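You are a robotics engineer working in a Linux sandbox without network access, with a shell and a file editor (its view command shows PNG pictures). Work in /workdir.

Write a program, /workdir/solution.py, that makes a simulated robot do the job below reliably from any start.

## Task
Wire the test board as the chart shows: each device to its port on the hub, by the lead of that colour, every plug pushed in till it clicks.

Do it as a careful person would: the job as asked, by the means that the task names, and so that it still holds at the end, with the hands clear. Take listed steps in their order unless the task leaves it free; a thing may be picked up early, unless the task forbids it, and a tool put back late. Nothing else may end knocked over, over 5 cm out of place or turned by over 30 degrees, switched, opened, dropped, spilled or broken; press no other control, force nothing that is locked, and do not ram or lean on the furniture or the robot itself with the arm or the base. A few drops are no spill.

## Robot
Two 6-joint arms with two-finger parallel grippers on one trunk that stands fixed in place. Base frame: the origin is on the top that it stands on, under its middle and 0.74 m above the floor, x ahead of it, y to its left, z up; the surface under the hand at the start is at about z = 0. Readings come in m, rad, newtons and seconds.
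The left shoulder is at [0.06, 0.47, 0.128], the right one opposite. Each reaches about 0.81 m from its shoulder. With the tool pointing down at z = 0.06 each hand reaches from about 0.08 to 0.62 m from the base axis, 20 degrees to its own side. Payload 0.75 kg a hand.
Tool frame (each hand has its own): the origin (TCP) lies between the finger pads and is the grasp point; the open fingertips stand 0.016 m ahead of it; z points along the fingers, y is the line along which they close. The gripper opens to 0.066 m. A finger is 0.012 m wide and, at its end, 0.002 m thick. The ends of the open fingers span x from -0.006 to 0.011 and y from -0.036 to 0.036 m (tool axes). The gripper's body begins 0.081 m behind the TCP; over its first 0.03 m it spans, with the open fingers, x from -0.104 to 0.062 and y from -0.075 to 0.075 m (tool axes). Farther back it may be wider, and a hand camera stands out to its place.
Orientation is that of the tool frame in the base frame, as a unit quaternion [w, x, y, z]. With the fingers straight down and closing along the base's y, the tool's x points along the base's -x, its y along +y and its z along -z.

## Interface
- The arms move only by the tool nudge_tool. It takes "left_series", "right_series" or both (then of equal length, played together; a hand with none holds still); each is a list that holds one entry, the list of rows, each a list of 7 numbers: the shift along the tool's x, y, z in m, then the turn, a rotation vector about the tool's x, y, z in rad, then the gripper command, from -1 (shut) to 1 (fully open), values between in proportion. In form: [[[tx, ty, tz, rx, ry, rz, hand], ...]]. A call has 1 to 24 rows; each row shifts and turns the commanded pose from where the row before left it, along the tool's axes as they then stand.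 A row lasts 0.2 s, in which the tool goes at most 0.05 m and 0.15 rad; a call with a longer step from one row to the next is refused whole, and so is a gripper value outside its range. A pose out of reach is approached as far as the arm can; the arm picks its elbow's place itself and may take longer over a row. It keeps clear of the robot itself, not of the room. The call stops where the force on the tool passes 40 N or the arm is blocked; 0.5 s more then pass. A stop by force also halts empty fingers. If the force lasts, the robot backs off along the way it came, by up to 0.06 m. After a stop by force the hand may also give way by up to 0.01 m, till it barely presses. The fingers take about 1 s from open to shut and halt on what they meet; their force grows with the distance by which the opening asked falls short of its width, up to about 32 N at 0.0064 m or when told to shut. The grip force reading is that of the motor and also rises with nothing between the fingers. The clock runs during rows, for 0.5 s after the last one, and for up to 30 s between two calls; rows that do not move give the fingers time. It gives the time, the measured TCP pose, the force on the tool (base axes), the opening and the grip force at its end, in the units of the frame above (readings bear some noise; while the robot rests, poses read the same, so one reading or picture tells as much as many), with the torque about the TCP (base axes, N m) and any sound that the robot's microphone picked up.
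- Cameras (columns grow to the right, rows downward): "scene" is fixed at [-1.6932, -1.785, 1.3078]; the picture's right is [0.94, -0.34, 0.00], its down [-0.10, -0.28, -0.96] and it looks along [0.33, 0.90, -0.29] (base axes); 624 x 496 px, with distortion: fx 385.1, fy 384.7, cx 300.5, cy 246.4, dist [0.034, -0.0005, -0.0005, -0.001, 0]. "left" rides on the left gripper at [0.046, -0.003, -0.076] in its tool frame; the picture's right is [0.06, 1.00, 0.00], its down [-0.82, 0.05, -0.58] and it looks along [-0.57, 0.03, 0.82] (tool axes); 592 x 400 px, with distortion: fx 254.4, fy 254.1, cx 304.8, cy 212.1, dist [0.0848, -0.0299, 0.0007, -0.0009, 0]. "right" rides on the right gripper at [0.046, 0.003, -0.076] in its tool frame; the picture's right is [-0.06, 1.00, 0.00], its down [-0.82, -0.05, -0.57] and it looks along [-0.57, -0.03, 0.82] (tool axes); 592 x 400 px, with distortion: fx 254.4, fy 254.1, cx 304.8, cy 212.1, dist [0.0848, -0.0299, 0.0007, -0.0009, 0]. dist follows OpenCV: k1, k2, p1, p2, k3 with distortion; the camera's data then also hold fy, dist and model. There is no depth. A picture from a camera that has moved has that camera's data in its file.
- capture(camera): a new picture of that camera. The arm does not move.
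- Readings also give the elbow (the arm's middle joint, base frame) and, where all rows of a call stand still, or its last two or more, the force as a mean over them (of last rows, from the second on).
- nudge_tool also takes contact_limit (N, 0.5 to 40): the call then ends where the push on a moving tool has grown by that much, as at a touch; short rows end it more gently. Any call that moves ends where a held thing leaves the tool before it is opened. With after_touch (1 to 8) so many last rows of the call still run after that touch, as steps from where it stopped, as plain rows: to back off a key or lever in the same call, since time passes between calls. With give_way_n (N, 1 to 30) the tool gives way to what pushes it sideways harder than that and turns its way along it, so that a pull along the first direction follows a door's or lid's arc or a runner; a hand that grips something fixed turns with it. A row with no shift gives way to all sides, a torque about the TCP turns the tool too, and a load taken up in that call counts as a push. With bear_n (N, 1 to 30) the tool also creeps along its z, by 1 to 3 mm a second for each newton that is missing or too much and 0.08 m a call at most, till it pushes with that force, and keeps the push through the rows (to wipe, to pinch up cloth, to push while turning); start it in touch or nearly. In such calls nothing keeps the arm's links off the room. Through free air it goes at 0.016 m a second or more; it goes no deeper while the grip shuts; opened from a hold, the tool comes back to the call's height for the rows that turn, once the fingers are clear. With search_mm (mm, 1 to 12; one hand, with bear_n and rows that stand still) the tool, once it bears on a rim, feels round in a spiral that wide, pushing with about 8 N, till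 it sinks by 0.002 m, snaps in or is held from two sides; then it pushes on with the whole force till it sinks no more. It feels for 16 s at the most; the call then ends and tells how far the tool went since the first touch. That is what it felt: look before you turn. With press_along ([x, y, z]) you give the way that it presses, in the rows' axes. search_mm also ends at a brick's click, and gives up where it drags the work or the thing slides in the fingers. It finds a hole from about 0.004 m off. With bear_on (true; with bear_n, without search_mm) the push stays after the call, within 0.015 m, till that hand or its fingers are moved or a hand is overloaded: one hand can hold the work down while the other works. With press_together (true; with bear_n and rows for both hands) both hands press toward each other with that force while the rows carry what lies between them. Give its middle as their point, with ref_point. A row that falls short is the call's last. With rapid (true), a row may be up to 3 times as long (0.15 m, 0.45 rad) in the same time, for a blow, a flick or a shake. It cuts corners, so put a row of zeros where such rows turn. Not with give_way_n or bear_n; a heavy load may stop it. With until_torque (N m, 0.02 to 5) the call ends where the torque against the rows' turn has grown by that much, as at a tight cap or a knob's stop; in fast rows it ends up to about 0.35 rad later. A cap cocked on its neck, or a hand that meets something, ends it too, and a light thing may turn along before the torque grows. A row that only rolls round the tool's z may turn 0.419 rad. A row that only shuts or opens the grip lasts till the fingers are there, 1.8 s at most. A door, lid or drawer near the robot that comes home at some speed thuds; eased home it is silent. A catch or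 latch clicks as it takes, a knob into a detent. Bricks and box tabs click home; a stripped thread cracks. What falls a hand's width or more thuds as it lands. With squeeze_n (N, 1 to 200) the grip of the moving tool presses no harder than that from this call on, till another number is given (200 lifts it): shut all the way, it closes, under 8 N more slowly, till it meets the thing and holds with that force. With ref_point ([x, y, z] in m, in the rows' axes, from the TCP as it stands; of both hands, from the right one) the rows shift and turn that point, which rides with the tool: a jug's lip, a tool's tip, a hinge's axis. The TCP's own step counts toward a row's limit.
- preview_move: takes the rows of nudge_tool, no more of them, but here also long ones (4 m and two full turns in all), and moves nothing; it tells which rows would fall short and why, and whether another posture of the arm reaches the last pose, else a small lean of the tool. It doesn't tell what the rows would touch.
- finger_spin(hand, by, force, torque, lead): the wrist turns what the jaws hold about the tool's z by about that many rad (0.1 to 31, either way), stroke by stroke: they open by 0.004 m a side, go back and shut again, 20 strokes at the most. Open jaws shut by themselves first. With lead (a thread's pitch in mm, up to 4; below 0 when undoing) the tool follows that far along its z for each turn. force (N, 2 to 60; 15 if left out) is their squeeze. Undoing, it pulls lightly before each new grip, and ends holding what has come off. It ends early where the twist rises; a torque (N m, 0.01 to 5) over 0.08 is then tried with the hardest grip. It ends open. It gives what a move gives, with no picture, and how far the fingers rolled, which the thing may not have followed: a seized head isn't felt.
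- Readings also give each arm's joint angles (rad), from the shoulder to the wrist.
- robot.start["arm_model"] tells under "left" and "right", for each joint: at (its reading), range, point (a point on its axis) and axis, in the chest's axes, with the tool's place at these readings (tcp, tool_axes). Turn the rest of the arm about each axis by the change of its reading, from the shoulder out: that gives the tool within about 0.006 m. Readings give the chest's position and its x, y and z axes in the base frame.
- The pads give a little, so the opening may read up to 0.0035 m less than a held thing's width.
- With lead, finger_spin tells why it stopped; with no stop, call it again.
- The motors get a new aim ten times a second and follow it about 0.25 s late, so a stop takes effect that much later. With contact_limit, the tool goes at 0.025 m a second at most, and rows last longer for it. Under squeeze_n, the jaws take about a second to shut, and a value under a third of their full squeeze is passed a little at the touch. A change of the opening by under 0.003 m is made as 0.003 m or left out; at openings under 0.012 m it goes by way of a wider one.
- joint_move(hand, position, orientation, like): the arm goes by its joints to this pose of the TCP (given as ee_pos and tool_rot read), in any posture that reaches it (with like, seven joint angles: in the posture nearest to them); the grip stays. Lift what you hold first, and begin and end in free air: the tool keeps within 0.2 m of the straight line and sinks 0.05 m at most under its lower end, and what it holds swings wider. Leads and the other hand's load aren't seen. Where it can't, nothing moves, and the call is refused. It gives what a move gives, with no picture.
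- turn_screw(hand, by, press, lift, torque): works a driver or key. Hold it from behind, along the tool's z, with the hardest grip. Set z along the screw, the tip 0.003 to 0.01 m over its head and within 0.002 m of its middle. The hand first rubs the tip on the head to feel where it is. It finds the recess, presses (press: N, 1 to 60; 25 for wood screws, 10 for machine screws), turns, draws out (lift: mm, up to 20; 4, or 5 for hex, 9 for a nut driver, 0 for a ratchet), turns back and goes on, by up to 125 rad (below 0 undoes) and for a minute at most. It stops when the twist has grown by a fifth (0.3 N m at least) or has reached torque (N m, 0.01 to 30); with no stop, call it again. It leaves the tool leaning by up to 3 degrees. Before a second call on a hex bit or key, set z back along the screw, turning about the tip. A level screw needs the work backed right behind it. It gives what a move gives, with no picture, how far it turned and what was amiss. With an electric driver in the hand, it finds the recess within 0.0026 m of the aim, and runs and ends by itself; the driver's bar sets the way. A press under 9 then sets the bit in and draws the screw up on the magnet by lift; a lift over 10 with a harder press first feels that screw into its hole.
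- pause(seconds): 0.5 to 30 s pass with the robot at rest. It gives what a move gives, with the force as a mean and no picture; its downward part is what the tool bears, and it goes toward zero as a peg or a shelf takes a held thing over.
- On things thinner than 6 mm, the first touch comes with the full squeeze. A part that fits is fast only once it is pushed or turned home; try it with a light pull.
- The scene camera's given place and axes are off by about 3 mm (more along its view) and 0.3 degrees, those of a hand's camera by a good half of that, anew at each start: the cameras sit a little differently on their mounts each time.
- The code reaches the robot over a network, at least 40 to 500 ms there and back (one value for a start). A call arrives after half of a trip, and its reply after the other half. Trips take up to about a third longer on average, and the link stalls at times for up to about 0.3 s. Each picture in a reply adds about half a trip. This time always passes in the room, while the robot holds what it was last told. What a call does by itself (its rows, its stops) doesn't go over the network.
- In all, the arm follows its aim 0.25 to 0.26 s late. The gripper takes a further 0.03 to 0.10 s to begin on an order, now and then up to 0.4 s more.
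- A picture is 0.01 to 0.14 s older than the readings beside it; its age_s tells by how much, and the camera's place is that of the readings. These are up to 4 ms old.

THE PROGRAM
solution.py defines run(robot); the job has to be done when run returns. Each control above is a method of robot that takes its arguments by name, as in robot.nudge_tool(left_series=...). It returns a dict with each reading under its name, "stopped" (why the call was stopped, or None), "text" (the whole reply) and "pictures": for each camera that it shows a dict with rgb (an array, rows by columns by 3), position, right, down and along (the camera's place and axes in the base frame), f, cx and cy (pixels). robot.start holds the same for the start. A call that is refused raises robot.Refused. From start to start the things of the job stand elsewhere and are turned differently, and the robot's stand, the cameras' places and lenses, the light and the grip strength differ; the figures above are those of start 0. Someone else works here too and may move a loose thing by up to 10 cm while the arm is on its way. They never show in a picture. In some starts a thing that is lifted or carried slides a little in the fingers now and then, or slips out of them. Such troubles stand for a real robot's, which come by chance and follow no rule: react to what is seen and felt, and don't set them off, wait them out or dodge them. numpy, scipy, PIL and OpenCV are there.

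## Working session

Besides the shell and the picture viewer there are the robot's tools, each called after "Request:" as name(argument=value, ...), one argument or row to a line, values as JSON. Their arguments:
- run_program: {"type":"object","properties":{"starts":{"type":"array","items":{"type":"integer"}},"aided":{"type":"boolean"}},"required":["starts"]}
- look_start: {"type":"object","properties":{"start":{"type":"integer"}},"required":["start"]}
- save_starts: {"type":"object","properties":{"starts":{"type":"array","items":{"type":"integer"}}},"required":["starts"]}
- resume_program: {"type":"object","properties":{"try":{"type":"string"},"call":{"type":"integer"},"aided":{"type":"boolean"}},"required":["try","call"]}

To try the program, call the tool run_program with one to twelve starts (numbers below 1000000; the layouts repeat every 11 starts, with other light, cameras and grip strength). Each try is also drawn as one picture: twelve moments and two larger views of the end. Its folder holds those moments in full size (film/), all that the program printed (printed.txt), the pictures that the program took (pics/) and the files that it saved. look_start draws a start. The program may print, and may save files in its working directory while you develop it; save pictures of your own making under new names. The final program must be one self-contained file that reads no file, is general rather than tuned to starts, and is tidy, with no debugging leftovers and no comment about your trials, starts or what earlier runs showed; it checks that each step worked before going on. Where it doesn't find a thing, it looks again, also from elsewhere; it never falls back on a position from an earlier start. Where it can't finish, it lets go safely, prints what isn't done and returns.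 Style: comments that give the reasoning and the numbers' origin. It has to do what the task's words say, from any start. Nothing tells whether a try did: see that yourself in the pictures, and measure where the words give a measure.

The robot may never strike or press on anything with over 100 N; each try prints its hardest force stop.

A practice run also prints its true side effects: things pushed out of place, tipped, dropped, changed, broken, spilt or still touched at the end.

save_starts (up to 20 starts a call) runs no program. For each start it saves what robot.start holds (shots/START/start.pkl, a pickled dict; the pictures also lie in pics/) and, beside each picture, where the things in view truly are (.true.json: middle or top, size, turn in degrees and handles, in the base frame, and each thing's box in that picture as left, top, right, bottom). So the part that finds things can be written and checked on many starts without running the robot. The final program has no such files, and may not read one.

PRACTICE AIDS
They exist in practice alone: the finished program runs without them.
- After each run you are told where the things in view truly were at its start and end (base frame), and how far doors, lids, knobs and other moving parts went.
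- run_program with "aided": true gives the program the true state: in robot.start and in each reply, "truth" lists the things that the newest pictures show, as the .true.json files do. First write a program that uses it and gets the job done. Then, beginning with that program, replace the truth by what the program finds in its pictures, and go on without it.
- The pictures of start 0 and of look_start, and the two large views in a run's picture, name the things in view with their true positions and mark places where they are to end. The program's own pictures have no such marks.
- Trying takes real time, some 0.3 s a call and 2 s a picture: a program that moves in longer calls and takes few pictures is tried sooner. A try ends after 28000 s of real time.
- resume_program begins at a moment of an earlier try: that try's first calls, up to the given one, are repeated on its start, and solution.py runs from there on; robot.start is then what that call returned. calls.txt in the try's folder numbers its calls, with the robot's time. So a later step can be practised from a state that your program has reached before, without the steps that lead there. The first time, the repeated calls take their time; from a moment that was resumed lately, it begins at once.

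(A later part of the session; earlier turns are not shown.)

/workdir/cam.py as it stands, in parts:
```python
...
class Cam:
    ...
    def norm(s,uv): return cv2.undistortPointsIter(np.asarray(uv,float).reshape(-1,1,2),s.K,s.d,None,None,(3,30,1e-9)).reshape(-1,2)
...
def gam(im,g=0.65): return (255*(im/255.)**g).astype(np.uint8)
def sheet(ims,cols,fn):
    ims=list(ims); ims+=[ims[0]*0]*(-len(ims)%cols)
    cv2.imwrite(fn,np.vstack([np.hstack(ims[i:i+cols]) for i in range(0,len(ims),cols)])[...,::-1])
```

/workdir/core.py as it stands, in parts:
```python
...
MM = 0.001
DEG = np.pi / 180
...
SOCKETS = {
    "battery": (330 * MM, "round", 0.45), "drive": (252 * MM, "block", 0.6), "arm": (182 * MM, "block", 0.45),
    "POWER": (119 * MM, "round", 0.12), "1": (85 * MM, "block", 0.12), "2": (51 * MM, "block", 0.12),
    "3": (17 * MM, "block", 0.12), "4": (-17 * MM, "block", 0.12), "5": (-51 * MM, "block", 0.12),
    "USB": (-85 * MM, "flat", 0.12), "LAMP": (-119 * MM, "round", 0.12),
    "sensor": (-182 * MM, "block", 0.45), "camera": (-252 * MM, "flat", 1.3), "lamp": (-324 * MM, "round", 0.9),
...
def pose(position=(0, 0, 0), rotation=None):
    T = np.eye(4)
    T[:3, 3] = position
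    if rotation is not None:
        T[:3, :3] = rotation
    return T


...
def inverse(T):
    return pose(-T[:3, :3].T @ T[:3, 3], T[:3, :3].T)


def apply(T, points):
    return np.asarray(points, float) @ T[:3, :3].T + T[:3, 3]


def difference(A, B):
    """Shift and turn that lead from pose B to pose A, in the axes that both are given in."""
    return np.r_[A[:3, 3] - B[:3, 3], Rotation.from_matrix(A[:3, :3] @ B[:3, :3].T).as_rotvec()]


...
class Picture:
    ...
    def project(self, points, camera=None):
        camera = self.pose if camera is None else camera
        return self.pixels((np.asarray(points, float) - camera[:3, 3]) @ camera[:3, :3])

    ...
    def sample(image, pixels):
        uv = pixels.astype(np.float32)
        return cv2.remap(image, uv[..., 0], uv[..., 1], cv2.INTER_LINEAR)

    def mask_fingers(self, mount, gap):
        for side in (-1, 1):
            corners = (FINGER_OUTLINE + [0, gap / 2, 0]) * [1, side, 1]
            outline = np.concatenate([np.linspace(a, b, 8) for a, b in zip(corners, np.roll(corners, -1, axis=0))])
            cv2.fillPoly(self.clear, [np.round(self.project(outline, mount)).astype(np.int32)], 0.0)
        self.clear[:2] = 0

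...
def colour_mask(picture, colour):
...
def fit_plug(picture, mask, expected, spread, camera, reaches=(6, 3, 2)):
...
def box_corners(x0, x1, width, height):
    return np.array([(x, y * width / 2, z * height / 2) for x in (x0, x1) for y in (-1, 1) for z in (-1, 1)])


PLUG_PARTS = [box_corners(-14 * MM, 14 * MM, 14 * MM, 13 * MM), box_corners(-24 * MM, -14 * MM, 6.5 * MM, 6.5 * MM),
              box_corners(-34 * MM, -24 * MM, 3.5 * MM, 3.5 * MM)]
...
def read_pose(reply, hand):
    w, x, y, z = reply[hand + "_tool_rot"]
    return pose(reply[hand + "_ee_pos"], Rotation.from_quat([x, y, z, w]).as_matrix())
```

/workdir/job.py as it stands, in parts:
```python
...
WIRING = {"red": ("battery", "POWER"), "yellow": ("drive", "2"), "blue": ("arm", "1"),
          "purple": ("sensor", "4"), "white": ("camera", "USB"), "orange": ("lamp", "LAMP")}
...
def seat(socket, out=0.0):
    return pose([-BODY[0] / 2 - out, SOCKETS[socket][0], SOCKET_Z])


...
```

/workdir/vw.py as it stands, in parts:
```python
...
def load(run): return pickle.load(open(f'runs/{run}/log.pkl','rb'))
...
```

View /workdir/v/a.png

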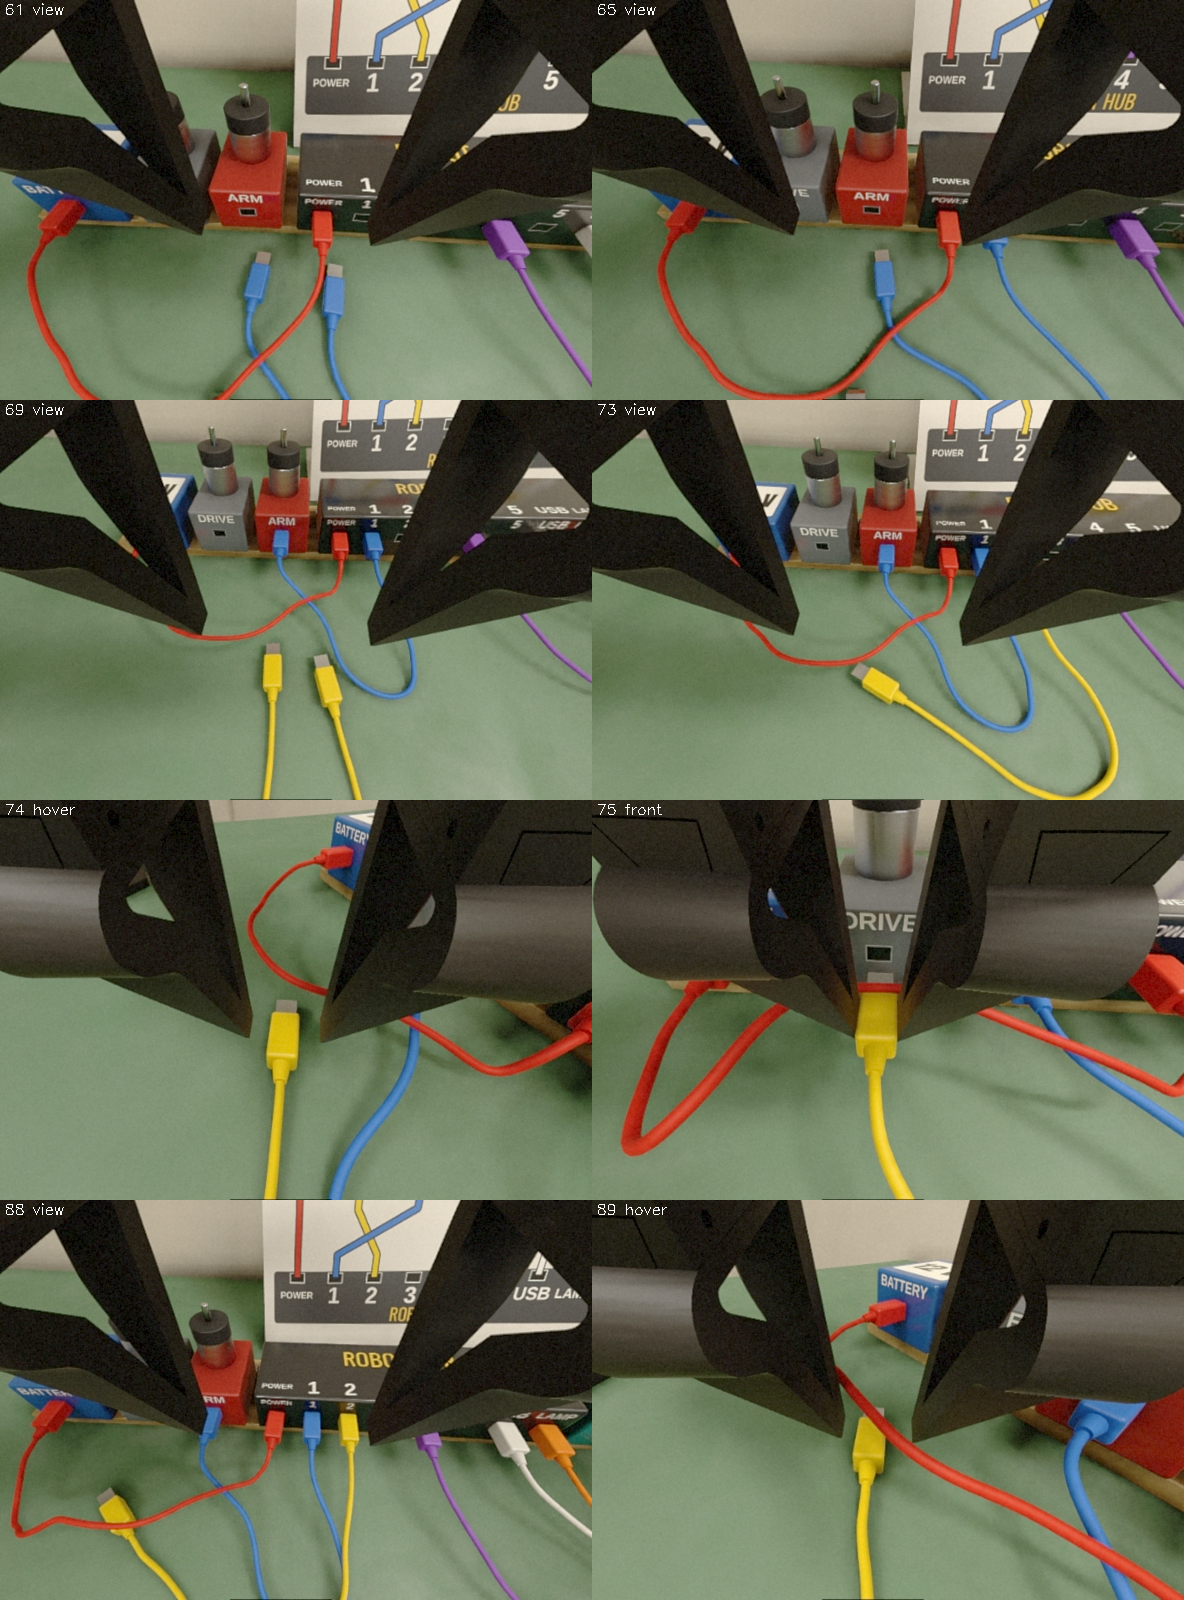

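```bash
cd /workdir && ls runs/006_start11 runs/006_start11/pics | head -50; cat t4.py | head -60; python -c "
import pickle
b=pickle.load(open('bposes.pkl','rb')); print(b)"
```

```text
runs/006_start11:
calls.txt
film
film.png
log.pkl
pics
printed.txt
solution.py

runs/006_start11/pics:
000_left.json
000_left.png
000_right.json
000_right.png
000_scene.json
000_scene.png
002_left.json
002_left.png
003_right.json
003_right.png
005_left.json
005_left.png
006_right.json
006_right.png
009_left.json
009_left.png
010_right.json
010_right.png
012_left.json
012_left.png
013_right.json
013_right.png
015_left.json
015_left.png
016_right.json
016_right.png
019_left.json
019_left.png
020_right.json
020_right.png
022_left.json
022_left.png
023_right.json
023_right.png
import pickle,warnings,time; warnings.simplefilter('ignore')
import core
from core import *
from cam import sheet,gam
from scipy.optimize import least_squares
np.set_printoptions(precision=2, suppress=True, linewidth=170)
D=pickle.load(open('runs/005_start0/log.pkl','rb'));L=D['log'];st=D['start']
ims=[];obs=[]
for h in ('left','right'):
    K=Kinematics(st['arm_model'][h],pose(st['chest position']))
    mount=inverse(read_pose(st,h))@Picture(st['pictures'][h]).reading
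    cal=Calibration(K,mount); first=True
    I=[i for i,e in enumerate(L) if e['hand']==h]
    for i in [I[19]]+I:
        e=L[i];p=Picture(e['pic']); p.mask_fingers(mount,e['last'][h+'_finger_gap'])
        q=K.solve(p.reading@inverse(mount),np.array(e['last'][h+'_joint angles'])[K.JOINTS]);G=None
        if first: s,B,G=guess_board(p); cal.reset(B); first=False
        u=cal.update(p,q,guess=G)
        im=gam(e['pic']['rgb']); t=time.time()
        for c in list(HUES)+['white']:
            m=colour_mask(p,c)
            for T,sh,ov in find_plugs(p,c):
                if T[0,3]>-.02: continue
                f,_=outline_edges(p,m,T,p.pose,2)
                for x in f: cv2.circle(im,tuple(np.int32(x[1].round())),1,(255,0,255),-1)
                if sh>.6: obs.append((c,i,T,sh,ov,p,f))
        ims.append(im[:250])
print(time.time()-t)
G={}
for o in obs: G.setdefault((o[0],round(o[2][1,3]/.031)),[]).append(o)
for k,v in sorted(G.items()):
    a=np.array([np.r_[o[2][:3,3]*1000,np.degrees(np.arctan2(o[2][1,0],o[2][0,0])),o[3],o[4]] for o in v]); print(k,len(v),np.median(a,0),a.std(0))
sheet([ims[i] for i in (1,7,11,14,37,42,47,49)],2,'v/a.png')
# dims
keys=[k for k in G if len(G[k])>3]
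def res(v):
    r=[]
    for n,k in enumerate(keys):
        T0=G[k][0][2]; T=pose([T0[0,3]+v[6+3*n],T0[1,3]+v[7+3*n],.007+v[4]],rotvec([0,0,np.arctan2(T0[1,0],T0[0,0])+v[8+3*n]]))
        for o in G[k]:
            if np.linalg.norm(o[5].pose[:3,3]-T0[:3,3])>.2 or o[2][0,0]*T0[0,0]<0: continue
            P,U,N=(np.array(c) for c in zip(*o[6])); core_=BODY/2-ROUNDING; c=np.clip(P,-core_,core_); nn=(P-c)/ROUNDING
            P2=c*(core_+v[:3]/2-v[3])/core_+nn*(ROUNDING+v[3])
            r.append(((o[5].project(apply(T,P2))-U)*N).sum(1))
    return np.concatenate(r)
r=least_squares(res,np.zeros(6+3*len(keys)),loss='cauchy',f_scale=.5,x_scale=.001); print(r.x[:5]*1000,np.median(np.abs(r.fun)))
[(array([-0.18405669,  0.31526515,  0.18959769]), array([[-0.18844081,  0.71169964,  0.67673753],
       [ 0.98112465,  0.16688557,  0.09769153],
       [-0.0434107 ,  0.68237294, -0.72971411]])), (array([-0.12324208,  0.35232368,  0.11146984]), array([[ 0.3192286 ,  0.54638023,  0.77431373],
       [ 0.93313644, -0.03864224, -0.35743972],
       [-0.16537678,  0.83664534, -0.52218301]])), (array([-0.10658131,  0.29866415,  0.04947473]), array([[-0.3697196 ,  0.2873411 ,  0.88359635],
       [ 0.92349365,  0.00892971,  0.38350976],
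       [ 0.10230786,  0.9577867 , -0.26865917]])), (array([-0.08116553,  0.31137924,  0.08731773]), array([[-0.17300237,  0.65252922,  0.7377505 ],
       [ 0.98301893,  0.06786178,  0.17049505],
       [ 0.06118794,  0.75471875, -0.65318883]])), (array([-0.1242613 ,  0.31670345,  0.12533519]), array([[-0.13596623,  0.25681169,  0.95684949],
       [ 0.98521145, -0.06659751,  0.15787071],
       [ 0.10426684,  0.96416416, -0.24395881]])), (array([-0.1807518 ,  0.25041865,  0.18203593]), array([[-0.34046516,  0.6522825 ,  0.67720825],
       [ 0.9335285 ,  0.32051057,  0.16061603],
       [-0.11228538,  0.68687736, -0.71804699]])), (array([-0.12292247,  0.23491216,  0.11226342]), array([[-0.3745987 ,  0.42425067,  0.82443143],
       [ 0.91648849,  0.30411308,  0.25993092],
       [-0.14044451,  0.8529517 , -0.50274122]])), (array([-0.10670374,  0.24015341,  0.05536343]), array([[-0.28406756,  0.23166026,  0.93039731],
       [ 0.95098123,  0.19178002,  0.24260077],
       [-0.12223065,  0.95370538, -0.27478303]])), (array([-0.08017122,  0.23281065,  0.08961201]), array([[-0.37203799,  0.62332836,  0.68778593],
       [ 0.92753369,  0.22121466,  0.30123965],
       [ 0.03562289,  0.75001722, -0.66045831]])), (array([-0.12145621,  0.26714252,  0.12378463]), array([[ 0.07849967,  0.26675155,  0.96056307],
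       [ 0.99625555,  0.01402709, -0.08531192],
       [-0.03623099,  0.96366325, -0.26465159]])), (array([-0.17279432,  0.21870186,  0.18428416]), array([[ 0.32549536,  0.70887361,  0.62574034],
       [ 0.94171967, -0.18357961, -0.28189111],
       [-0.084952  ,  0.68102623, -0.72731453]])), (array([-0.12203311,  0.17457073,  0.109095  ]), array([[-0.22855246,  0.4979985 ,  0.83651734],
       [ 0.97223811,  0.0724786 ,  0.22248573],
       [ 0.05016796,  0.86414371, -0.50073829]])), (array([-0.10460161,  0.17533912,  0.05400373]), array([[-0.19606175,  0.25685077,  0.94635483],
       [ 0.97923223,  0.10208212,  0.17516698],
       [-0.05161414,  0.9610447 , -0.27153095]])), (array([-0.07710015,  0.14328002,  0.08894565]), array([[-0.46411694,  0.62581188,  0.6268612 ],
       [ 0.87180812,  0.19756051,  0.44824151],
       [ 0.15667184,  0.75453916, -0.63727905]])), (array([-0.11955907,  0.16996887,  0.12361903]), array([[-0.24976459,  0.25039419,  0.9353718 ],
       [ 0.96770671,  0.03054925,  0.25022084],
       [ 0.03407893,  0.96766187, -0.24993826]])), (array([-0.17905142,  0.111335  ,  0.18699823]), array([[-0.24055725,  0.68849485,  0.68418349],
       [ 0.97062087,  0.17442777,  0.16574102],
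       [-0.00522876,  0.70395298, -0.71022733]])), (array([-0.12275285,  0.13475847,  0.11350065]), array([[ 0.23184736,  0.48142084,  0.84526964],
       [ 0.97111156, -0.16499526, -0.17239173],
       [ 0.05647251,  0.86081969, -0.50576706]])), (array([-0.1077275 ,  0.1140595 ,  0.05537829]), array([[-0.11455028,  0.26859106,  0.95641888],
       [ 0.99085856,  0.09994891,  0.09060648],
       [-0.07125694,  0.95805483, -0.27758492]])), (array([-0.07754593,  0.11020621,  0.08842307]), array([[-0.06233218,  0.65324889,  0.75457311],
       [ 0.99158757, -0.0453998 ,  0.12121448],
       [ 0.11344069,  0.75578088, -0.64492361]])), (array([-0.11587696,  0.08616085,  0.1186557 ]), array([[-0.44534509,  0.21237346,  0.8698076 ],
       [ 0.89513339,  0.12741352,  0.42720253],
       [-0.02009876,  0.96884638, -0.24684556]])), (array([-0.17980789,  0.04634348,  0.18768248]), array([[-0.13674245,  0.70193962,  0.6989866 ],
       [ 0.99046836,  0.10867081,  0.08463499],
       [-0.01655079,  0.70389731, -0.7101089 ]])), (array([-0.124345  ,  0.04009821,  0.11555507]), array([[-0.1544866 ,  0.49633845,  0.85427281],
       [ 0.98702166,  0.11590174,  0.11115317],
       [-0.04384212,  0.86035744, -0.50780207]])), (array([-0.10725392,  0.04840418,  0.05741954]), array([[-0.00263965,  0.28324012,  0.95904539],
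       [ 0.99535247, -0.09157665,  0.02978541],
       [ 0.09626259,  0.95466683, -0.28168203]])), (array([-0.08062499,  0.05904702,  0.08860373]), array([[ 0.15383765,  0.65382628,  0.74084086],
       [ 0.98629302, -0.14688373, -0.07517479],
       [ 0.05966621,  0.74225088, -0.66746054]])), (array([-0.11756549,  0.07465914,  0.12049231]), array([[ 0.27242804,  0.23322794,  0.93348149],
       [ 0.95753061, -0.16093765, -0.2392367 ],
       [ 0.09443564,  0.95901189, -0.26716682]])), (array([-0.17634306, -0.03433758,  0.1871834 ]), array([[-0.31598963,  0.66099127,  0.68061817],
       [ 0.94824189,  0.24379029,  0.20347878],
       [-0.03143041,  0.70968784, -0.70381482]])), (array([-0.12161415, -0.04595589,  0.1117156 ]), array([[-0.39126235,  0.42152902,  0.818063  ],
       [ 0.91297664,  0.28955606,  0.28745598],
       [-0.11570406,  0.85934311, -0.49813853]])), (array([-0.11039237, -0.01119431,  0.0427948 ]), array([[ 0.05357322,  0.31212002,  0.94853097],
       [ 0.99459469,  0.06793167, -0.07852825],
       [-0.08894553,  0.94761088, -0.3067936 ]])), (array([-0.07596325, -0.02832019,  0.08731652]), array([[-0.02934296,  0.6501044 ,  0.75927812],
       [ 0.99330809, -0.06592369,  0.09483203],
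       [ 0.11170513,  0.75697975, -0.64381956]])), (array([-0.11792076,  0.00012785,  0.11829404]), array([[ 0.14782082,  0.29016919,  0.94548974],
       [ 0.98289909,  0.06304286, -0.17301726],
       [-0.10981065,  0.95489656, -0.27588798]])), (array([-0.18143105, -0.30513462,  0.18891159]), array([[ 0.17489573,  0.67878205,  0.71320854],
       [ 0.98227984, -0.07073201, -0.17356065],
       [-0.06736318,  0.73092538, -0.67912465]])), (array([-0.12144852, -0.28820375,  0.11360821]), array([[ 0.41510096,  0.41501893,  0.80959896],
       [ 0.90729549, -0.25450352, -0.33472802],
       [ 0.06712732,  0.87349141, -0.48218946]])), (array([-0.11202998, -0.29845092,  0.05597818]), array([[ 0.24085694,  0.22882762,  0.9431998 ],
       [ 0.96322266, -0.17563239, -0.20336022],
       [ 0.119122  ,  0.95749213, -0.26271422]])), (array([-0.08192638, -0.30504566,  0.08468822]), array([[ 0.32571973,  0.5675156 ,  0.75619621],
       [ 0.93461944, -0.31407496, -0.16686351],
       [ 0.14280465,  0.76110641, -0.63271152]])), (array([-0.12393985, -0.29850946,  0.12816325]), array([[ 0.19444002,  0.22604133,  0.95451475],
       [ 0.97978881,  0.00184826, -0.20002618],
       [-0.04697837,  0.97411596, -0.22111339]])), (array([-0.18622139, -0.26045971,  0.18264265]), array([[-0.02406147,  0.69649284,  0.71716021],
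       [ 0.99300191, -0.06631595,  0.09772108],
       [ 0.11562119,  0.71449277, -0.69002306]])), (array([-0.13088365, -0.24359766,  0.11182871]), array([[ 0.12166666,  0.46129519,  0.87886516],
       [ 0.97888715, -0.20228492, -0.02933882],
       [ 0.16424731,  0.86387937, -0.47616726]])), (array([-0.11402719, -0.23889531,  0.05360512]), array([[ 0.07403219,  0.25338669,  0.96452808],
       [ 0.99617349, -0.06383934, -0.05969019],
       [ 0.04645014,  0.9652563 , -0.25714327]])), (array([-0.08223007, -0.25978265,  0.08494572]), array([[-0.02534766,  0.64662582,  0.76238609],
       [ 0.98884286, -0.09576457,  0.11410059],
       [ 0.14678996,  0.75677222, -0.63698392]])), (array([-0.12268332, -0.27512636,  0.12725209]), array([[-0.31268341,  0.23646148,  0.91995383],
       [ 0.94916528,  0.04081771,  0.31212047],
       [ 0.03625406,  0.97078313, -0.23720405]])), (array([-0.18329615, -0.19125306,  0.18344703]), array([[-0.13256398,  0.6757026 ,  0.72515708],
       [ 0.99115196,  0.09529771,  0.0923912 ],
       [-0.00667683,  0.7309886 , -0.682357  ]])), (array([-0.1295533 , -0.17650705,  0.11381771]), array([[ 0.0436533 ,  0.47283457,  0.88006923],
       [ 0.99243618, -0.121694  ,  0.01615557],
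       [ 0.11473806,  0.8727073 , -0.47457048]])), (array([-0.11304641, -0.16672818,  0.0572386 ]), array([[ 0.140957  ,  0.2463511 ,  0.95887552],
       [ 0.98042548, -0.16922058, -0.10064931],
       [ 0.13746641,  0.95429321, -0.26538172]])), (array([-0.07959415, -0.1926534 ,  0.08598984]), array([[-0.09560134,  0.6448051 ,  0.75834476],
       [ 0.98774389, -0.03297655,  0.15256001],
       [ 0.12337907,  0.76363534, -0.63374969]])), (array([-0.12048022, -0.1513585 ,  0.12768659]), array([[ 0.39470459,  0.1632513 ,  0.90418875],
       [ 0.91027179, -0.20331061, -0.36065227],
       [ 0.12495421,  0.96540862, -0.22885068]])), (array([-0.18022127, -0.13557489,  0.18058668]), array([[-0.28186777,  0.692683  ,  0.66388314],
       [ 0.95175145,  0.11436544,  0.28476256],
       [ 0.1213249 ,  0.71211713, -0.69149799]])), (array([-0.11979968, -0.07913756,  0.10680801]), array([[ 0.48149908,  0.35885465,  0.79961364],
       [ 0.86570199, -0.33714811, -0.36998812],
       [ 0.13681627,  0.87037606, -0.47299769]])), (array([-0.11037822, -0.1369484 ,  0.04825377]), array([[-0.33862434,  0.32344131,  0.8835832 ],
       [ 0.92684683, -0.047156  ,  0.37246645],
       [ 0.16213729,  0.9450725 , -0.28381239]])), (array([-0.08131959, -0.09353227,  0.08654762]), array([[ 0.36488442,  0.54255   ,  0.75663654],
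       [ 0.91966904, -0.3367214 , -0.20205831],
       [ 0.14514898,  0.76958313, -0.62183083]])), (array([-0.12167921, -0.13251583,  0.12722966]), array([[-0.25129646,  0.27163377,  0.92901302],
       [ 0.95920576, -0.05854308,  0.27658094],
       [ 0.12951601,  0.96061845, -0.24584101]])), (array([-0.18324927, -0.0295741 ,  0.18392   ]), array([[ 0.11606486,  0.6789718 ,  0.72493189],
       [ 0.99023662, -0.02236937, -0.13759017],
       [-0.07720358,  0.73382349, -0.67493903]])), (array([-0.12816361, -0.05569569,  0.10125169]), array([[-0.17354184,  0.50322524,  0.8465504 ],
       [ 0.9767819 , -0.02169388,  0.2131349 ],
       [ 0.12561983,  0.86388294, -0.48777652]])), (array([-0.11169982, -0.01914935,  0.050804  ]), array([[ 0.27181455,  0.23578027,  0.93301903],
       [ 0.96020506, -0.13113725, -0.24659533],
       [ 0.06421124,  0.9629178 , -0.26204242]])), (array([-0.08090422, -0.03843387,  0.07687231]), array([[ 0.14417485,  0.62437021,  0.76770792],
       [ 0.98427555, -0.17049555, -0.04618349],
       [ 0.10205519,  0.76229463, -0.6391335 ]])), (array([-0.11839575, -0.00357367,  0.12781888]), array([[ 0.45623986,  0.152226  ,  0.87673966],
       [ 0.88163086, -0.21098394, -0.42215258],
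       [ 0.12071539,  0.96556358, -0.23046642]])), (array([-0.18155488,  0.04026026,  0.18286382]), array([[ 0.01794876,  0.67370136,  0.73878571],
       [ 0.990597  ,  0.08825136, -0.10454324],
       [-0.13562977,  0.73371533, -0.66578254]])), (array([-0.13071423,  0.03195548,  0.09923683]), array([[-0.10020665,  0.45806993,  0.88325   ],
       [ 0.98625551,  0.16294158,  0.02738831],
       [-0.13137239,  0.87385467, -0.46810182]])), (array([-0.11549155,  0.01887906,  0.04326467]), array([[-0.14714386,  0.27657634,  0.94966005],
       [ 0.98875761,  0.0153185 ,  0.14874046],
       [ 0.02659073,  0.96086985, -0.27572099]])), (array([-0.08392868,  0.02179318,  0.08415957]), array([[-0.27248851,  0.56988328,  0.77523097],
       [ 0.95400777,  0.26468325,  0.14075496],
       [-0.12497676,  0.77793048, -0.61579622]])), (array([-0.12318198,  0.01772331,  0.11902381]), array([[-0.20983295,  0.20520593,  0.95596059],
       [ 0.97301256,  0.13982921,  0.18356019],
       [-0.09600358,  0.96867864, -0.22900873]]))]
```

```bash
cd /workdir && cat > lay.py <<'E'
import pickle,numpy as np
out={}
for s in range(11,22):
    D=pickle.load(open(f'runs/006_start{s}/log.pkl','rb'))
    L=D['log'] if isinstance(D,dict) else D
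    if s==11: print(L[0].keys())
    P={};names=set()
    for e in L:
        tr=e.get('truth') or (e.get('last') or {}).get('truth') or []
        for t in tr:
            names.add(t['name'])
            if t['name'].endswith('plug'): P[(t['name'][:-5],round(t['centre'][0]/.01),round(t['centre'][1]/.01))]=t
            elif 'lead' not in t['name']: P[(t['name'],0,0)]=t
    if s==11: print(names)
    out[s-11]=P
    seen=[];txt=[]
    for k,t in sorted(P.items()):
        c=np.array(t['centre'])
        if any(k[0]==n and np.linalg.norm(c-d)<.015 for n,d in seen): continue
        seen.append((k[0],c)); txt.append(f"{k[0][:4]}({c[0]*1000:.0f},{c[1]*1000:.0f},{t.get('yaw',0):.0f})")
    print(s-11,' '.join(txt))
pickle.dump(out,open('layouts.pkl','wb'))
E
python lay.py | cut -c1-520
```

```text
dict_keys(['hand', 'pic', 'last', 'truth', 'cmd'])
{'white plug', 'blue lead', 'white lead', 'wiring chart', 'red plug', 'red lead', 'blue plug', 'purple plug', 'yellow plug', 'purple lead', 'orange plug', 'yellow lead', 'orange lead'}
0 blue(292,108,-97) blue(300,170,-97) oran(239,-387,-111) oran(261,-329,-111) purp(192,-98,-116) purp(219,-42,-116) red(300,297,-91) red(302,359,-91) whit(284,-72,-77) whit(298,-132,-77) wiri(577,-59,-88) yell(180,197,-77) yell(194,136,-77)
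1 blue(175,94,-119) blue(204,149,-119) oran(214,-158,-69) oran(236,-216,-69) purp(218,-79,-95) purp(223,-17,-95) red(128,342,-66) red(154,285,-66) whit(147,-246,-93) whit(150,-184,-93) wiri(515,-134,-91) yell(133,139,-84) yell(127,200,-84)
2 blue(317,157,-116) blue(344,213,-116) oran(255,-302,-119) oran(285,-248,-119) purp(305,-69,-85) purp(300,-7,-85) red(258,374,-77) red(277,314,-81) whit(268,-167,-94) whit(273,-105,-94) yell(231,208,-122) yell(267,255,-119)
3 blue(223,-41,-83) blue(215,20,-83) purp(206,-181,-111) purp(228,-123,-111) red(140,185,-87) red(137,247,-87) whit(228,-344,-93) whit(231,-282,-93) yell(219,131,-77) yell(233,71,-77)
4 blue(347,-48,-92) blue(348,14,-92) oran(379,-347,-93) purp(449,-68,-89) purp(448,-6,-89) red(445,260,-100) red(456,321,-100) whit(328,-250,-123) whit(361,-198,-123) yell(351,113,-95) yell(356,175,-95)
5 blue(250,121,-85) blue(255,59,-85) purp(218,-73,-92) purp(219,-11,-92) red(221,378,-74) red(238,318,-74) whit(245,-123,-79) whit(256,-184,-79) yell(250,251,-81) yell(260,190,-81)
6 blue(411,54,-66) blue(436,-3,-66) oran(402,-336,-81) oran(411,-398,-81) purp(365,-159,-92) purp(367,-97,-92) red(428,326,-77) red(443,266,-77) whit(409,-258,-117) whit(437,-202,-117) yell(430,118,-100) yell(441,179,-100)
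7 blue(236,21,-91) blue(236,83,-91) purp(284,-91,-93) purp(287,-29,-93) red(194,315,-70) red(215,257,-70) whit(151,-159,-62) whit(181,-213,-62) yell(164,199,-81) yell(174,138,-81)
8 blue(292,6,-92) blue(295,68,-93) oran(304,-265,-121) oran(336,-212,-121) purp(318,-102,-102) purp(331,-41,-102) red(344,284,-99) red(353,346,-99) whit(240,-201,-88) whit(238,-139,-88) wiri(641,41,-90) yell(227,140,-109) yell(248,199,-109)
9 blue(389,104,-101) blue(401,165,-101) oran(381,-331,-68) oran(405,-388,-67) purp(324,-90,-103) purp(337,-30,-103) red(382,335,-84) red(376,397,-85) whit(339,-160,-77) whit(353,-220,-77) yell(322,128,-95) yell(327,190,-95)
10 blue(267,-44,-92) blue(270,18,-92) oran(344,-448,-68) oran(368,-505,-68) purp(322,-151,-86) purp(317,-89,-86) red(293,187,-103) red(307,247,-103) whit(354,-292,-93) whit(357,-230,-93) wiri(618,-37,-91) yell(285,63,-97) yell(293,124,-98)
```

```bash
cd /workdir && for r in 002_start1 003_start0 004_start0 005_start0 006_start11; do echo $r $(ls runs/$r/pics/*.png | wc -l); done; python - <<'E'
import glob,json,cv2,numpy as np
from cam import sheet,gam
c=[]
for f in glob.glob('runs/00[2-6]*/pics/*_[lr]*.json'):
    j=json.load(open(f)); c.append((j['along'][2],f,j['position']))
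c.sort(reverse=True)
for x in c[:6]: print(x)
ims=[cv2.imread(x[1][:-5]+'.png')[::-1,::-1,::-1] for x in c[:24:4]]
sheet([gam(i) for i in ims],2,'v/a.png')
E
```

```text
002_start1 3
003_start0 4
004_start0 17
005_start0 63
006_start11 17
(-0.1562, 'runs/006_start14/pics/005_left.json', [0.1335, 0.1834, 0.1504])
(-0.1584, 'runs/006_start21/pics/006_left.json', [0.1353, 0.1815, 0.1485])
(-0.1606, 'runs/006_start15/pics/009_left.json', [0.1334, 0.1549, 0.142])
(-0.161, 'runs/006_start21/pics/009_left.json', [0.1354, 0.1573, 0.1343])
(-0.1624, 'runs/006_start17/pics/009_left.json', [0.1343, 0.1536, 0.1413])
(-0.163, 'runs/006_start19/pics/009_left.json', [0.1327, 0.1545, 0.1412])
```

View /workdir/v/a.png

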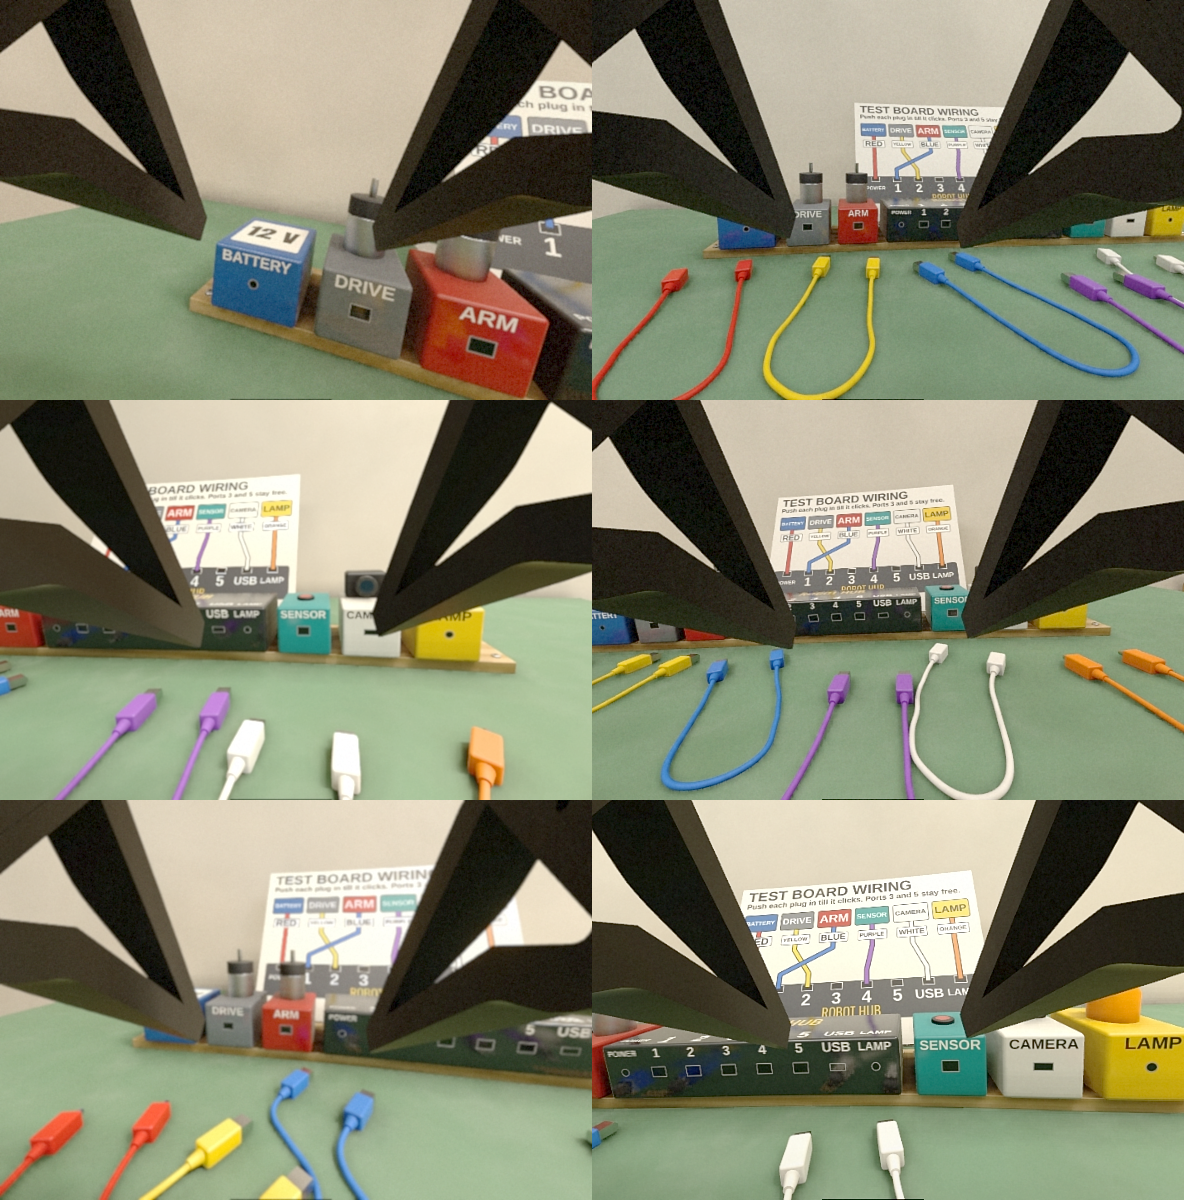

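```bash
cd /workdir && grep -E "^(43|44|45|71|63|49) " runs/011_start0/notes.txt | cut -c1-150; python - <<'E'
import pickle,numpy as np
from core import *
np.set_printoptions(precision=2,suppress=True,linewidth=170)
D=pickle.load(open('runs/011_start0/log.pkl','rb'))
print(np.array(D['start']['arm_model']['right']['range']))
n=0
for e in D['log']:
    if e['kind']=='look': n+=1
    elif n in (43,45):
        r=e['reply'];h=e['hand']
        print(n,round(r['time'],1),difference(e['command'],read_pose(r,h))*[1e3,1e3,1e3,57,57,57],r[h+'_ft_force'])
print(r['text'][:900])
E
```

```text
43    look front ['4'] [ 0.1 -0.2 -0.1 -0.   0.  -0. ]
43    held [-1.4 -0.3  0.8 -0.3  0.3 -0. ] 0.96 [-1.9 -0.4  1.6 -0.3  0.5  0. ] 0.98 
43    settled 5 [ 0.4 -0.6 -0.6 -0.2  0.1  0. ] [-0.7 -2.7 -1.6]
43    push 7 [-12.2   4.2   1.8   0.5  -0.    0.1] [-5.9 -9.2  0.2]
43    off [-1.4  6.  -0.2  0.6 -0.2  0.4] [-2.7 13.3  0.3] at [-27.1 -19.6  51.7]
43    push 12 [-12.    3.2  -1.5   0.6  -0.2   0.4] [-2.7 13.3  0.3]
43    push 17 [-5.6 -0.4 -1.3  0.9 -0.7  0.4] [-3.5 16.3 -3.1]
43    push 21 [-3.8 -0.5 -1.   0.9 -0.2  0.4] [-16.6   0.4  -6. ]
43 STOPPED stopped in row 7 (right hand): the arm was blocked; the commanded pose is now the measured one [-19.6 -17.3  53.1]
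45    look front ['4'] [ 0.1  0.1  0.1 -0.  -0.   0. ]
45    held [-0.   0.   0.7 -0.1  0.5 -0.5] 0.95 [-0.2 -0.   0.9 -0.1  1.3 -0.5] 0.95 
45    settled 5 [ 0.2  0.7  0.7  0.  -0.1  0.1] [1.8 1.9 1.5]
45    push 7 [-10.2   0.8  -0.9  -0.3   0.    0.1] [-5.7 -9.9  0. ]
45    push 12 [-4.8  0.1 -1.1  0.6 -0.1  0.1] [-2.5 10.3  0.7]
45    push 17 [-3.6 -0.2 -0.6 -0.1  0.1  0.3] [-16.2  -5.1  -1.4]
45 HEARD snap
45    push 21 [ 1.6 -0.2 -0.3  0.5 -0.2 -0.2] [-16.7   0.8  -8.4]
45    off [-0.4 -1.1 -7.5 -0.9  0.5 -0.2] [ 0.6 -1.  -4.4] at [-34.7 -16.3  89.6]
49    look front ['POWER'] [-0.  -0.3 -0.1 -0.  -0.  -0. ]
49    held [-0.7 -0.1 -0.1 -0.5 -0.6 -0.2] 1.0 [-0.9 -0.1  0.4 -0.5 -2.3 -0.2] 1.0 
49    settled 1 [-0.3 -0.2  0.3  0.1 -0.2  0. ] [-3.4  4.7 -1.1]
49    push 7 [-8.8  0.3 -0.1  0.1 -0.1 -0.2] [-5.8  8.2  2.3]
49    push 12 [-6.3  1.   0.2  0.1  0.1 -0.2] [-11.8   5.5   0. ]
49    push 17 [-4.1  0.8  0.1  0.3  0.1  0.2] [-17.7   7.3   0.8]
49 HEARD snap
49    push 21 [ 0.8  1.4  0.1 -0.2 -0.1  0.2] [-20.9   7.   -0.9]
63    look front ['1'] [-0.1 -0.3 -0.2 -0.   0.   0. ]
63    held [-0.2 -0.2  0.  -0.2 -0.2  0.8] 1.0 [-0.3 -0.2  0.3 -0.2 -1.   0.8] 1.0 
63    settled 1 [ 0.7  0.5 -0.6 -0.   0.   0.2] [-3.   7.9 -1.1]
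63    push 7 [-10.9  -0.6  -0.7   0.2   0.2   0.1] [-5.8  8.9  2.1]
63    push 12 [-5.7  0.6 -0.4 -0.3 -0.  -0.2] [-2.6 -9.   0.2]
63    push 17 [-4.   1.1 -0.3  0.2  0.2 -0.3] [-17.1   8.3  -0.5]
63 HEARD snap
63    push 21 [ 0.7  1.4 -0.2  0.1 -0.   0.2] [-19.9   4.7  -1. ]
71    look front ['2'] [ 0.1 -0.1  0.2 -0.  -0.  -0. ]
71    held [-0.5 -0.3  0.5 -0.2  0.2  0.5] 1.0 [-0.8 -0.2  0.9 -0.2  0.2  0.5] 1.0 
71    settled 2 [-0.5  0.1  0.6  0.1  0.2  0.1] [-0.3  2.7  0. ]
71    push 7 [-12.2  -1.   -1.9   0.3   0.1   0.1] [-7.   9.9  1.5]
71    push 12 [-11.7  -0.1  -2.    0.3   0.3  -0.2] [-6.9 -1.4  0.8]
71    push 17 [-6.3  1.  -0.6  0.1 -0.3  0.1] [-9.8 -3.  -6.6]
71    push 21 [-4.3  1.5 -0.2  0.1  0.2 -0.1] [-20.8   6.9  -7.7]
71 HEARD snap
71    push 24 [0.6 1.9 0.3 0.3 0.2 0.5] [-25.7   8.3  -1.7]
71    off [-0.3 -0.6 -5.4  0.4  0.2 -0.3] [ 1.2 -0.6 -3.6] at [-33.3  50.8  89.9]
[[-3.05  3.05]
 [-1.82  1.22]
 [ 0.    0.  ]
 [ 0.03  3.11]
 [-3.05  3.05]
 [-1.83  2.2 ]
 [-3.05  3.05]]
43 311.9 [ 3.29  1.09 -1.21  0.23 -0.    0.15] [-4.6, -9.3, -1.0]
43 312.9 [ 1.67  1.89 -1.57  0.41 -0.06  0.08] [-4.4, -7.9, -0.9]
43 313.9 [-4.31  2.09  1.74  0.36  0.03  0.28] [4.8, 6.3, 0.7]
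43 315.0 [-1.4   5.91  7.28  1.4  -0.61  0.09] [-0.7, -4.9, -2.8]
43 316.0 [-1.5   4.31  4.61  1.15 -0.47  0.11] [-1.5, -3.0, -1.8]
43 317.0 [-1.85  4.35  4.33  1.24 -0.39  0.07] [-0.7, -2.7, -1.6]
43 318.4 [ 3.49 -0.53 -1.03  0.4  -0.22 -0.06] [-5.9, -9.2, 0.2]
43 321.2 [ 26.22 -16.57   6.83   0.36  -1.38  -2.43] [-2.7, 13.3, 0.3]
43 323.4 [ 36.03 -24.29   9.47  -0.14  -1.63  -3.98] [-3.5, 16.3, -3.1]
43 326.1 [ 58.84 -31.28  12.04   0.11  -3.06  -5.55] [-16.6, 0.4, -6.0]
43 328.1 [ 73.82 -39.79  14.98   0.22  -4.02  -6.77] [0.4, 0.4, -1.4]
45 331.9 [ 2.37  0.76 -1.16 -0.32 -0.07  0.07] [-4.3, -8.6, -0.9]
45 332.9 [ 3.75  0.2  -1.48 -0.21  0.07  0.13] [-3.9, -9.3, 0.6]
45 333.9 [ 2.87  0.07 -2.19 -0.22 -0.1   0.06] [-4.9, -9.2, -0.7]
45 334.9 [-0.42 -2.   -4.1  -0.46  0.1  -0.01] [0.0, 0.6, 1.9]
45 335.9 [-0.45 -1.96 -3.84 -0.27  0.22 -0.11] [0.0, 1.8, 2.3]
45 336.9 [-0.56 -2.4  -4.22 -0.31  0.28 -0.17] [1.4, 1.8, 1.7]
45 338.0 [-0.72 -2.66 -4.01 -0.3   0.32 -0.22] [1.8, 1.9, 1.5]
45 339.4 [ 2.38 -1.24 -2.52  0.2   0.17 -0.22] [-5.7, -9.9, 0.0]
45 342.2 [ 21.48 -14.74   3.97  -0.53  -1.02  -2.3 ] [-2.5, 10.3, 0.7]
45 344.8 [ 43.76 -22.16   3.32  -0.1   -2.19  -4.  ] [-16.2, -5.1, -1.4]
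45 347.2 [ 57.38 -31.41  12.64  -0.04  -3.1   -5.42] [-16.7, 0.8, -8.4]
45 350.4 [ 0.14 -0.86 -1.65 -0.15  0.09  0.05] [0.0, -0.7, 1.9]
45 352.0 [ 0.54 -1.06 -1.55 -0.16 -0.03  0.16] [0.0, 1.0, 0.6]
45 353.6 [-0.93  3.41 11.3   1.56 -0.63  0.16] [0.6, -1.0, -4.4]
time: 353.6
left_ee_pos: [0.2402, 0.3611, 0.2507]
left_tool_rot: [0.002, 0.0, 1.0, -0.004]
left_ft_force: [-0.4, -0.1, -0.3]
left_ft_torque: [0.01, 0.04, 0.0]
left_finger_gap: 0.0659
left_grasp_force: 0.0
left_joint angles: [0.539, -0.492, 0.0, 1.963, 0.005, 1.663, 0.539]
left_elbow: [-0.0171, 0.5159, 0.4211]
right_ee_pos: [0.3087, -0.0179, 0.0812]
right_tool_rot: [0.103, -0.005, 0.995, -0.001]
right_ft_force: [0.6, -1.0, -4.4]
right_ft_torque: [0.07, -0.09, 0.08]
right_finger_gap: 0.0238
right_grasp_force: 0.0
right_joint angles: [1.14, 0.55, 0.0, 1.278, -0.197, 1.234, 1.185]
right_elbow: [0.1469, -0.282, 0.3529]
right joints allow a turn about the tool's z of: [1.745, -4.189]
chest position: [-0.0002, -0.0001, 0.128]
chest axes: [[1.0, 0.0, 0.0], [0.0, 1.0, 0.0], [0.0, 0.0, 1.0]]
stops so far: 1
```

```bash
cd /workdir && cat > e1.py <<'E'
import sys,pickle,warnings; warnings.simplefilter('ignore')
from job import *
D=pickle.load(open(f'runs/{sys.argv[1]}/log.pkl','rb')); st=D['start']
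L=[e for e in D['log'] if e['kind']=='look']
COL={s:c for c,v in WIRING.items() for s in v}
def pic(e):
    h=e['hand']; p=Picture(e['pic']); p.mask_fingers(inverse(read_pose(st,h))@Picture(st['pictures'][h]).reading,e['gap']); p.pose=e['pose']; return p
def silhouette_gap(picture,colour,socket):
    plug=seat(socket)
    centre=picture.project(apply(plug,[-18*MM,0,0])); 
    size=int(np.linalg.norm(picture.project(apply(plug,[-18*MM,22*MM,0]))-centre))
    u,v=np.meshgrid(*[c+np.arange(-size,size,.5) for c in centre]); px=np.stack([u,v],-1)
    own=picture.sample(colour_mask(picture,colour),px)
    other=np.max([picture.sample(colour_mask(picture,c),px) for c in WIRING if c!=colour],0)
    def draw(parts,T):
        im=np.zeros(own.shape,np.uint8)
        for part in parts: cv2.fillConvexPoly(im,cv2.convexHull(((picture.project(apply(T,part))-px[0,0])*8).astype(np.int32)),1,shift=2)
        return im
    known=picture.sample(picture.clear,px)*draw([box_corners(-30*MM,-4*MM,18*MM,15*MM)],plug)*np.maximum(own,1-other)
    outs=np.arange(-3,12,.5)*MM
    m=[(np.abs(draw(PLUG_PARTS,seat(socket,o))-own)*known).sum()/known.sum() for o in outs]
    return outs[np.argmin(m)]/MM,min(m),known.sum()/draw([box_corners(-30*MM,-4*MM,18*MM,15*MM)],plug).sum()
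if __name__=='__main__':
  for i,e in enumerate(L):
    if e['tag'] not in('view','seat'): continue
    p=pic(e)
    for s in sorted(e['seated']):
        if p.sample(p.clear,p.project(apply(seat(s),PLUG_PARTS[0][None]))).min()<1 or abs(p.pose[1,3]-SOCKETS[s][0])>.13: continue
        plug,share=fit_plug(p,colour_mask(p,COL[s]),seat(s),np.r_[6*MM,.5*MM,.4*MM,DEG,DEG,DEG],p.pose,(10,6,3,2))
        print(i+1,e['tag'],s,(p.pose[:3,3]-seat(s)[:3,3])/MM,round((seat(s)[0,3]-plug[0,3])/MM,1),round(share,2),np.round(np.array(silhouette_gap(p,COL[s],s))*[1,100,100]))
E
python e1.py 011_start0
```

```text
24 seat camera [-94.9   2.7 102.2] -0.7 0.86 [-0.  8. 97.]
28 seat USB [-78.5   4.1 109. ] -0.4 1.0 [-0.  7. 98.]
32 seat LAMP [-94.2   2.   99.4] -0.3 1.0 [-0.  6. 95.]
36 seat camera [-80.  -70.5 112.7] -0.6 0.55 [-2.  5. 98.]
36 seat lamp [-80.    1.5 112.7] -2.9 0.91 [-1.  7. 94.]
37 view LAMP [-185.    50.9  176.2] -0.4 0.96 [ 2.  8. 90.]
37 view USB [-185.    16.9  176.2] -0.5 1.0 [-1. 10. 96.]
40 seat USB [-78.3 -93.4 111. ] -0.6 0.66 [-2. 14. 98.]
40 seat sensor [-78.3   3.6 111. ] -0.3 1.0 [-2.  3. 96.]
41 view LAMP [-170.3   77.8  181.1] -0.3 1.0 [ 0.  9. 93.]
41 view USB [-170.3   43.8  181.1] -0.4 1.0 [-0.  8. 96.]
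46 seat 4 [-81.8   4.1 104.6] -0.5 1.0 [-1.  6. 95.]
46 seat LAMP [-81.8 106.1 104.6] -0.6 0.91 [-1.  4. 96.]
50 seat POWER [-96.9  -0.8 100.1] -0.4 1.0 [-0.  5. 92.]
53 view POWER [-131.6  -19.1  208.8] -0.5 1.0 [-1.  4. 87.]
55 view POWER [-131.5  -19.4  209.9] -0.5 1.0 [-1.  5. 87.]
60 seat battery [-85.9  -3.9 114.3] -0.7 1.0 [-1.  6. 92.]
61 view POWER [-110.4   21.2  179.7] -0.6 0.96 [-1.  4. 85.]
64 seat 1 [-96.3  -3.3 101. ] -0.4 1.0 [-0.  5. 98.]
64 seat 4 [-96.3  98.7 101. ] -0.6 1.0 [-1.  5. 92.]
68 seat 1 [-102.8   94.   103.9] -0.9 1.0 [-2.  7. 94.]
68 seat arm [-102.8   -3.   103.9] -0.7 1.0 [-2.  6. 92.]
69 view 1 [-214.8   79.7  180.3] -0.7 0.93 [-1.  7. 92.]
69 view POWER [-214.8   45.7  180.3] 0.7 0.88 [ 2.  7. 88.]
69 view arm [-214.8  -17.3  180.3] -1.1 1.0 [-2.  7. 88.]
72 seat 2 [-84.3  -4.9 110.5] -0.3 1.0 [ -0.   8. 100.]
73 view POWER [-194.5   61.6  181.7] 0.6 0.95 [ 2.  6. 87.]
73 view arm [-194.5   -1.4  181.7] -0.9 1.0 [-2.  7. 91.]
88 view 1 [-127.4   14.7  208.2] -0.4 1.0 [ -1.   6. 100.]
88 view 2 [-127.4   48.7  208.2] -0.5 0.77 [  0.   8. 100.]
88 view POWER [-127.4  -19.3  208.2] 0.9 1.0 [ 2. 18. 89.]
91 seat POWER [-100.1  128.9  103.2] -1.1 0.8 [ 0. 30. 66.]
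91 seat battery [-100.1  -82.1  103.2] -0.4 0.82 [ 0. 15. 89.]
91 seat drive [-100.1   -4.1  103.2] -0.5 1.0 [  0.  11. 100.]
```

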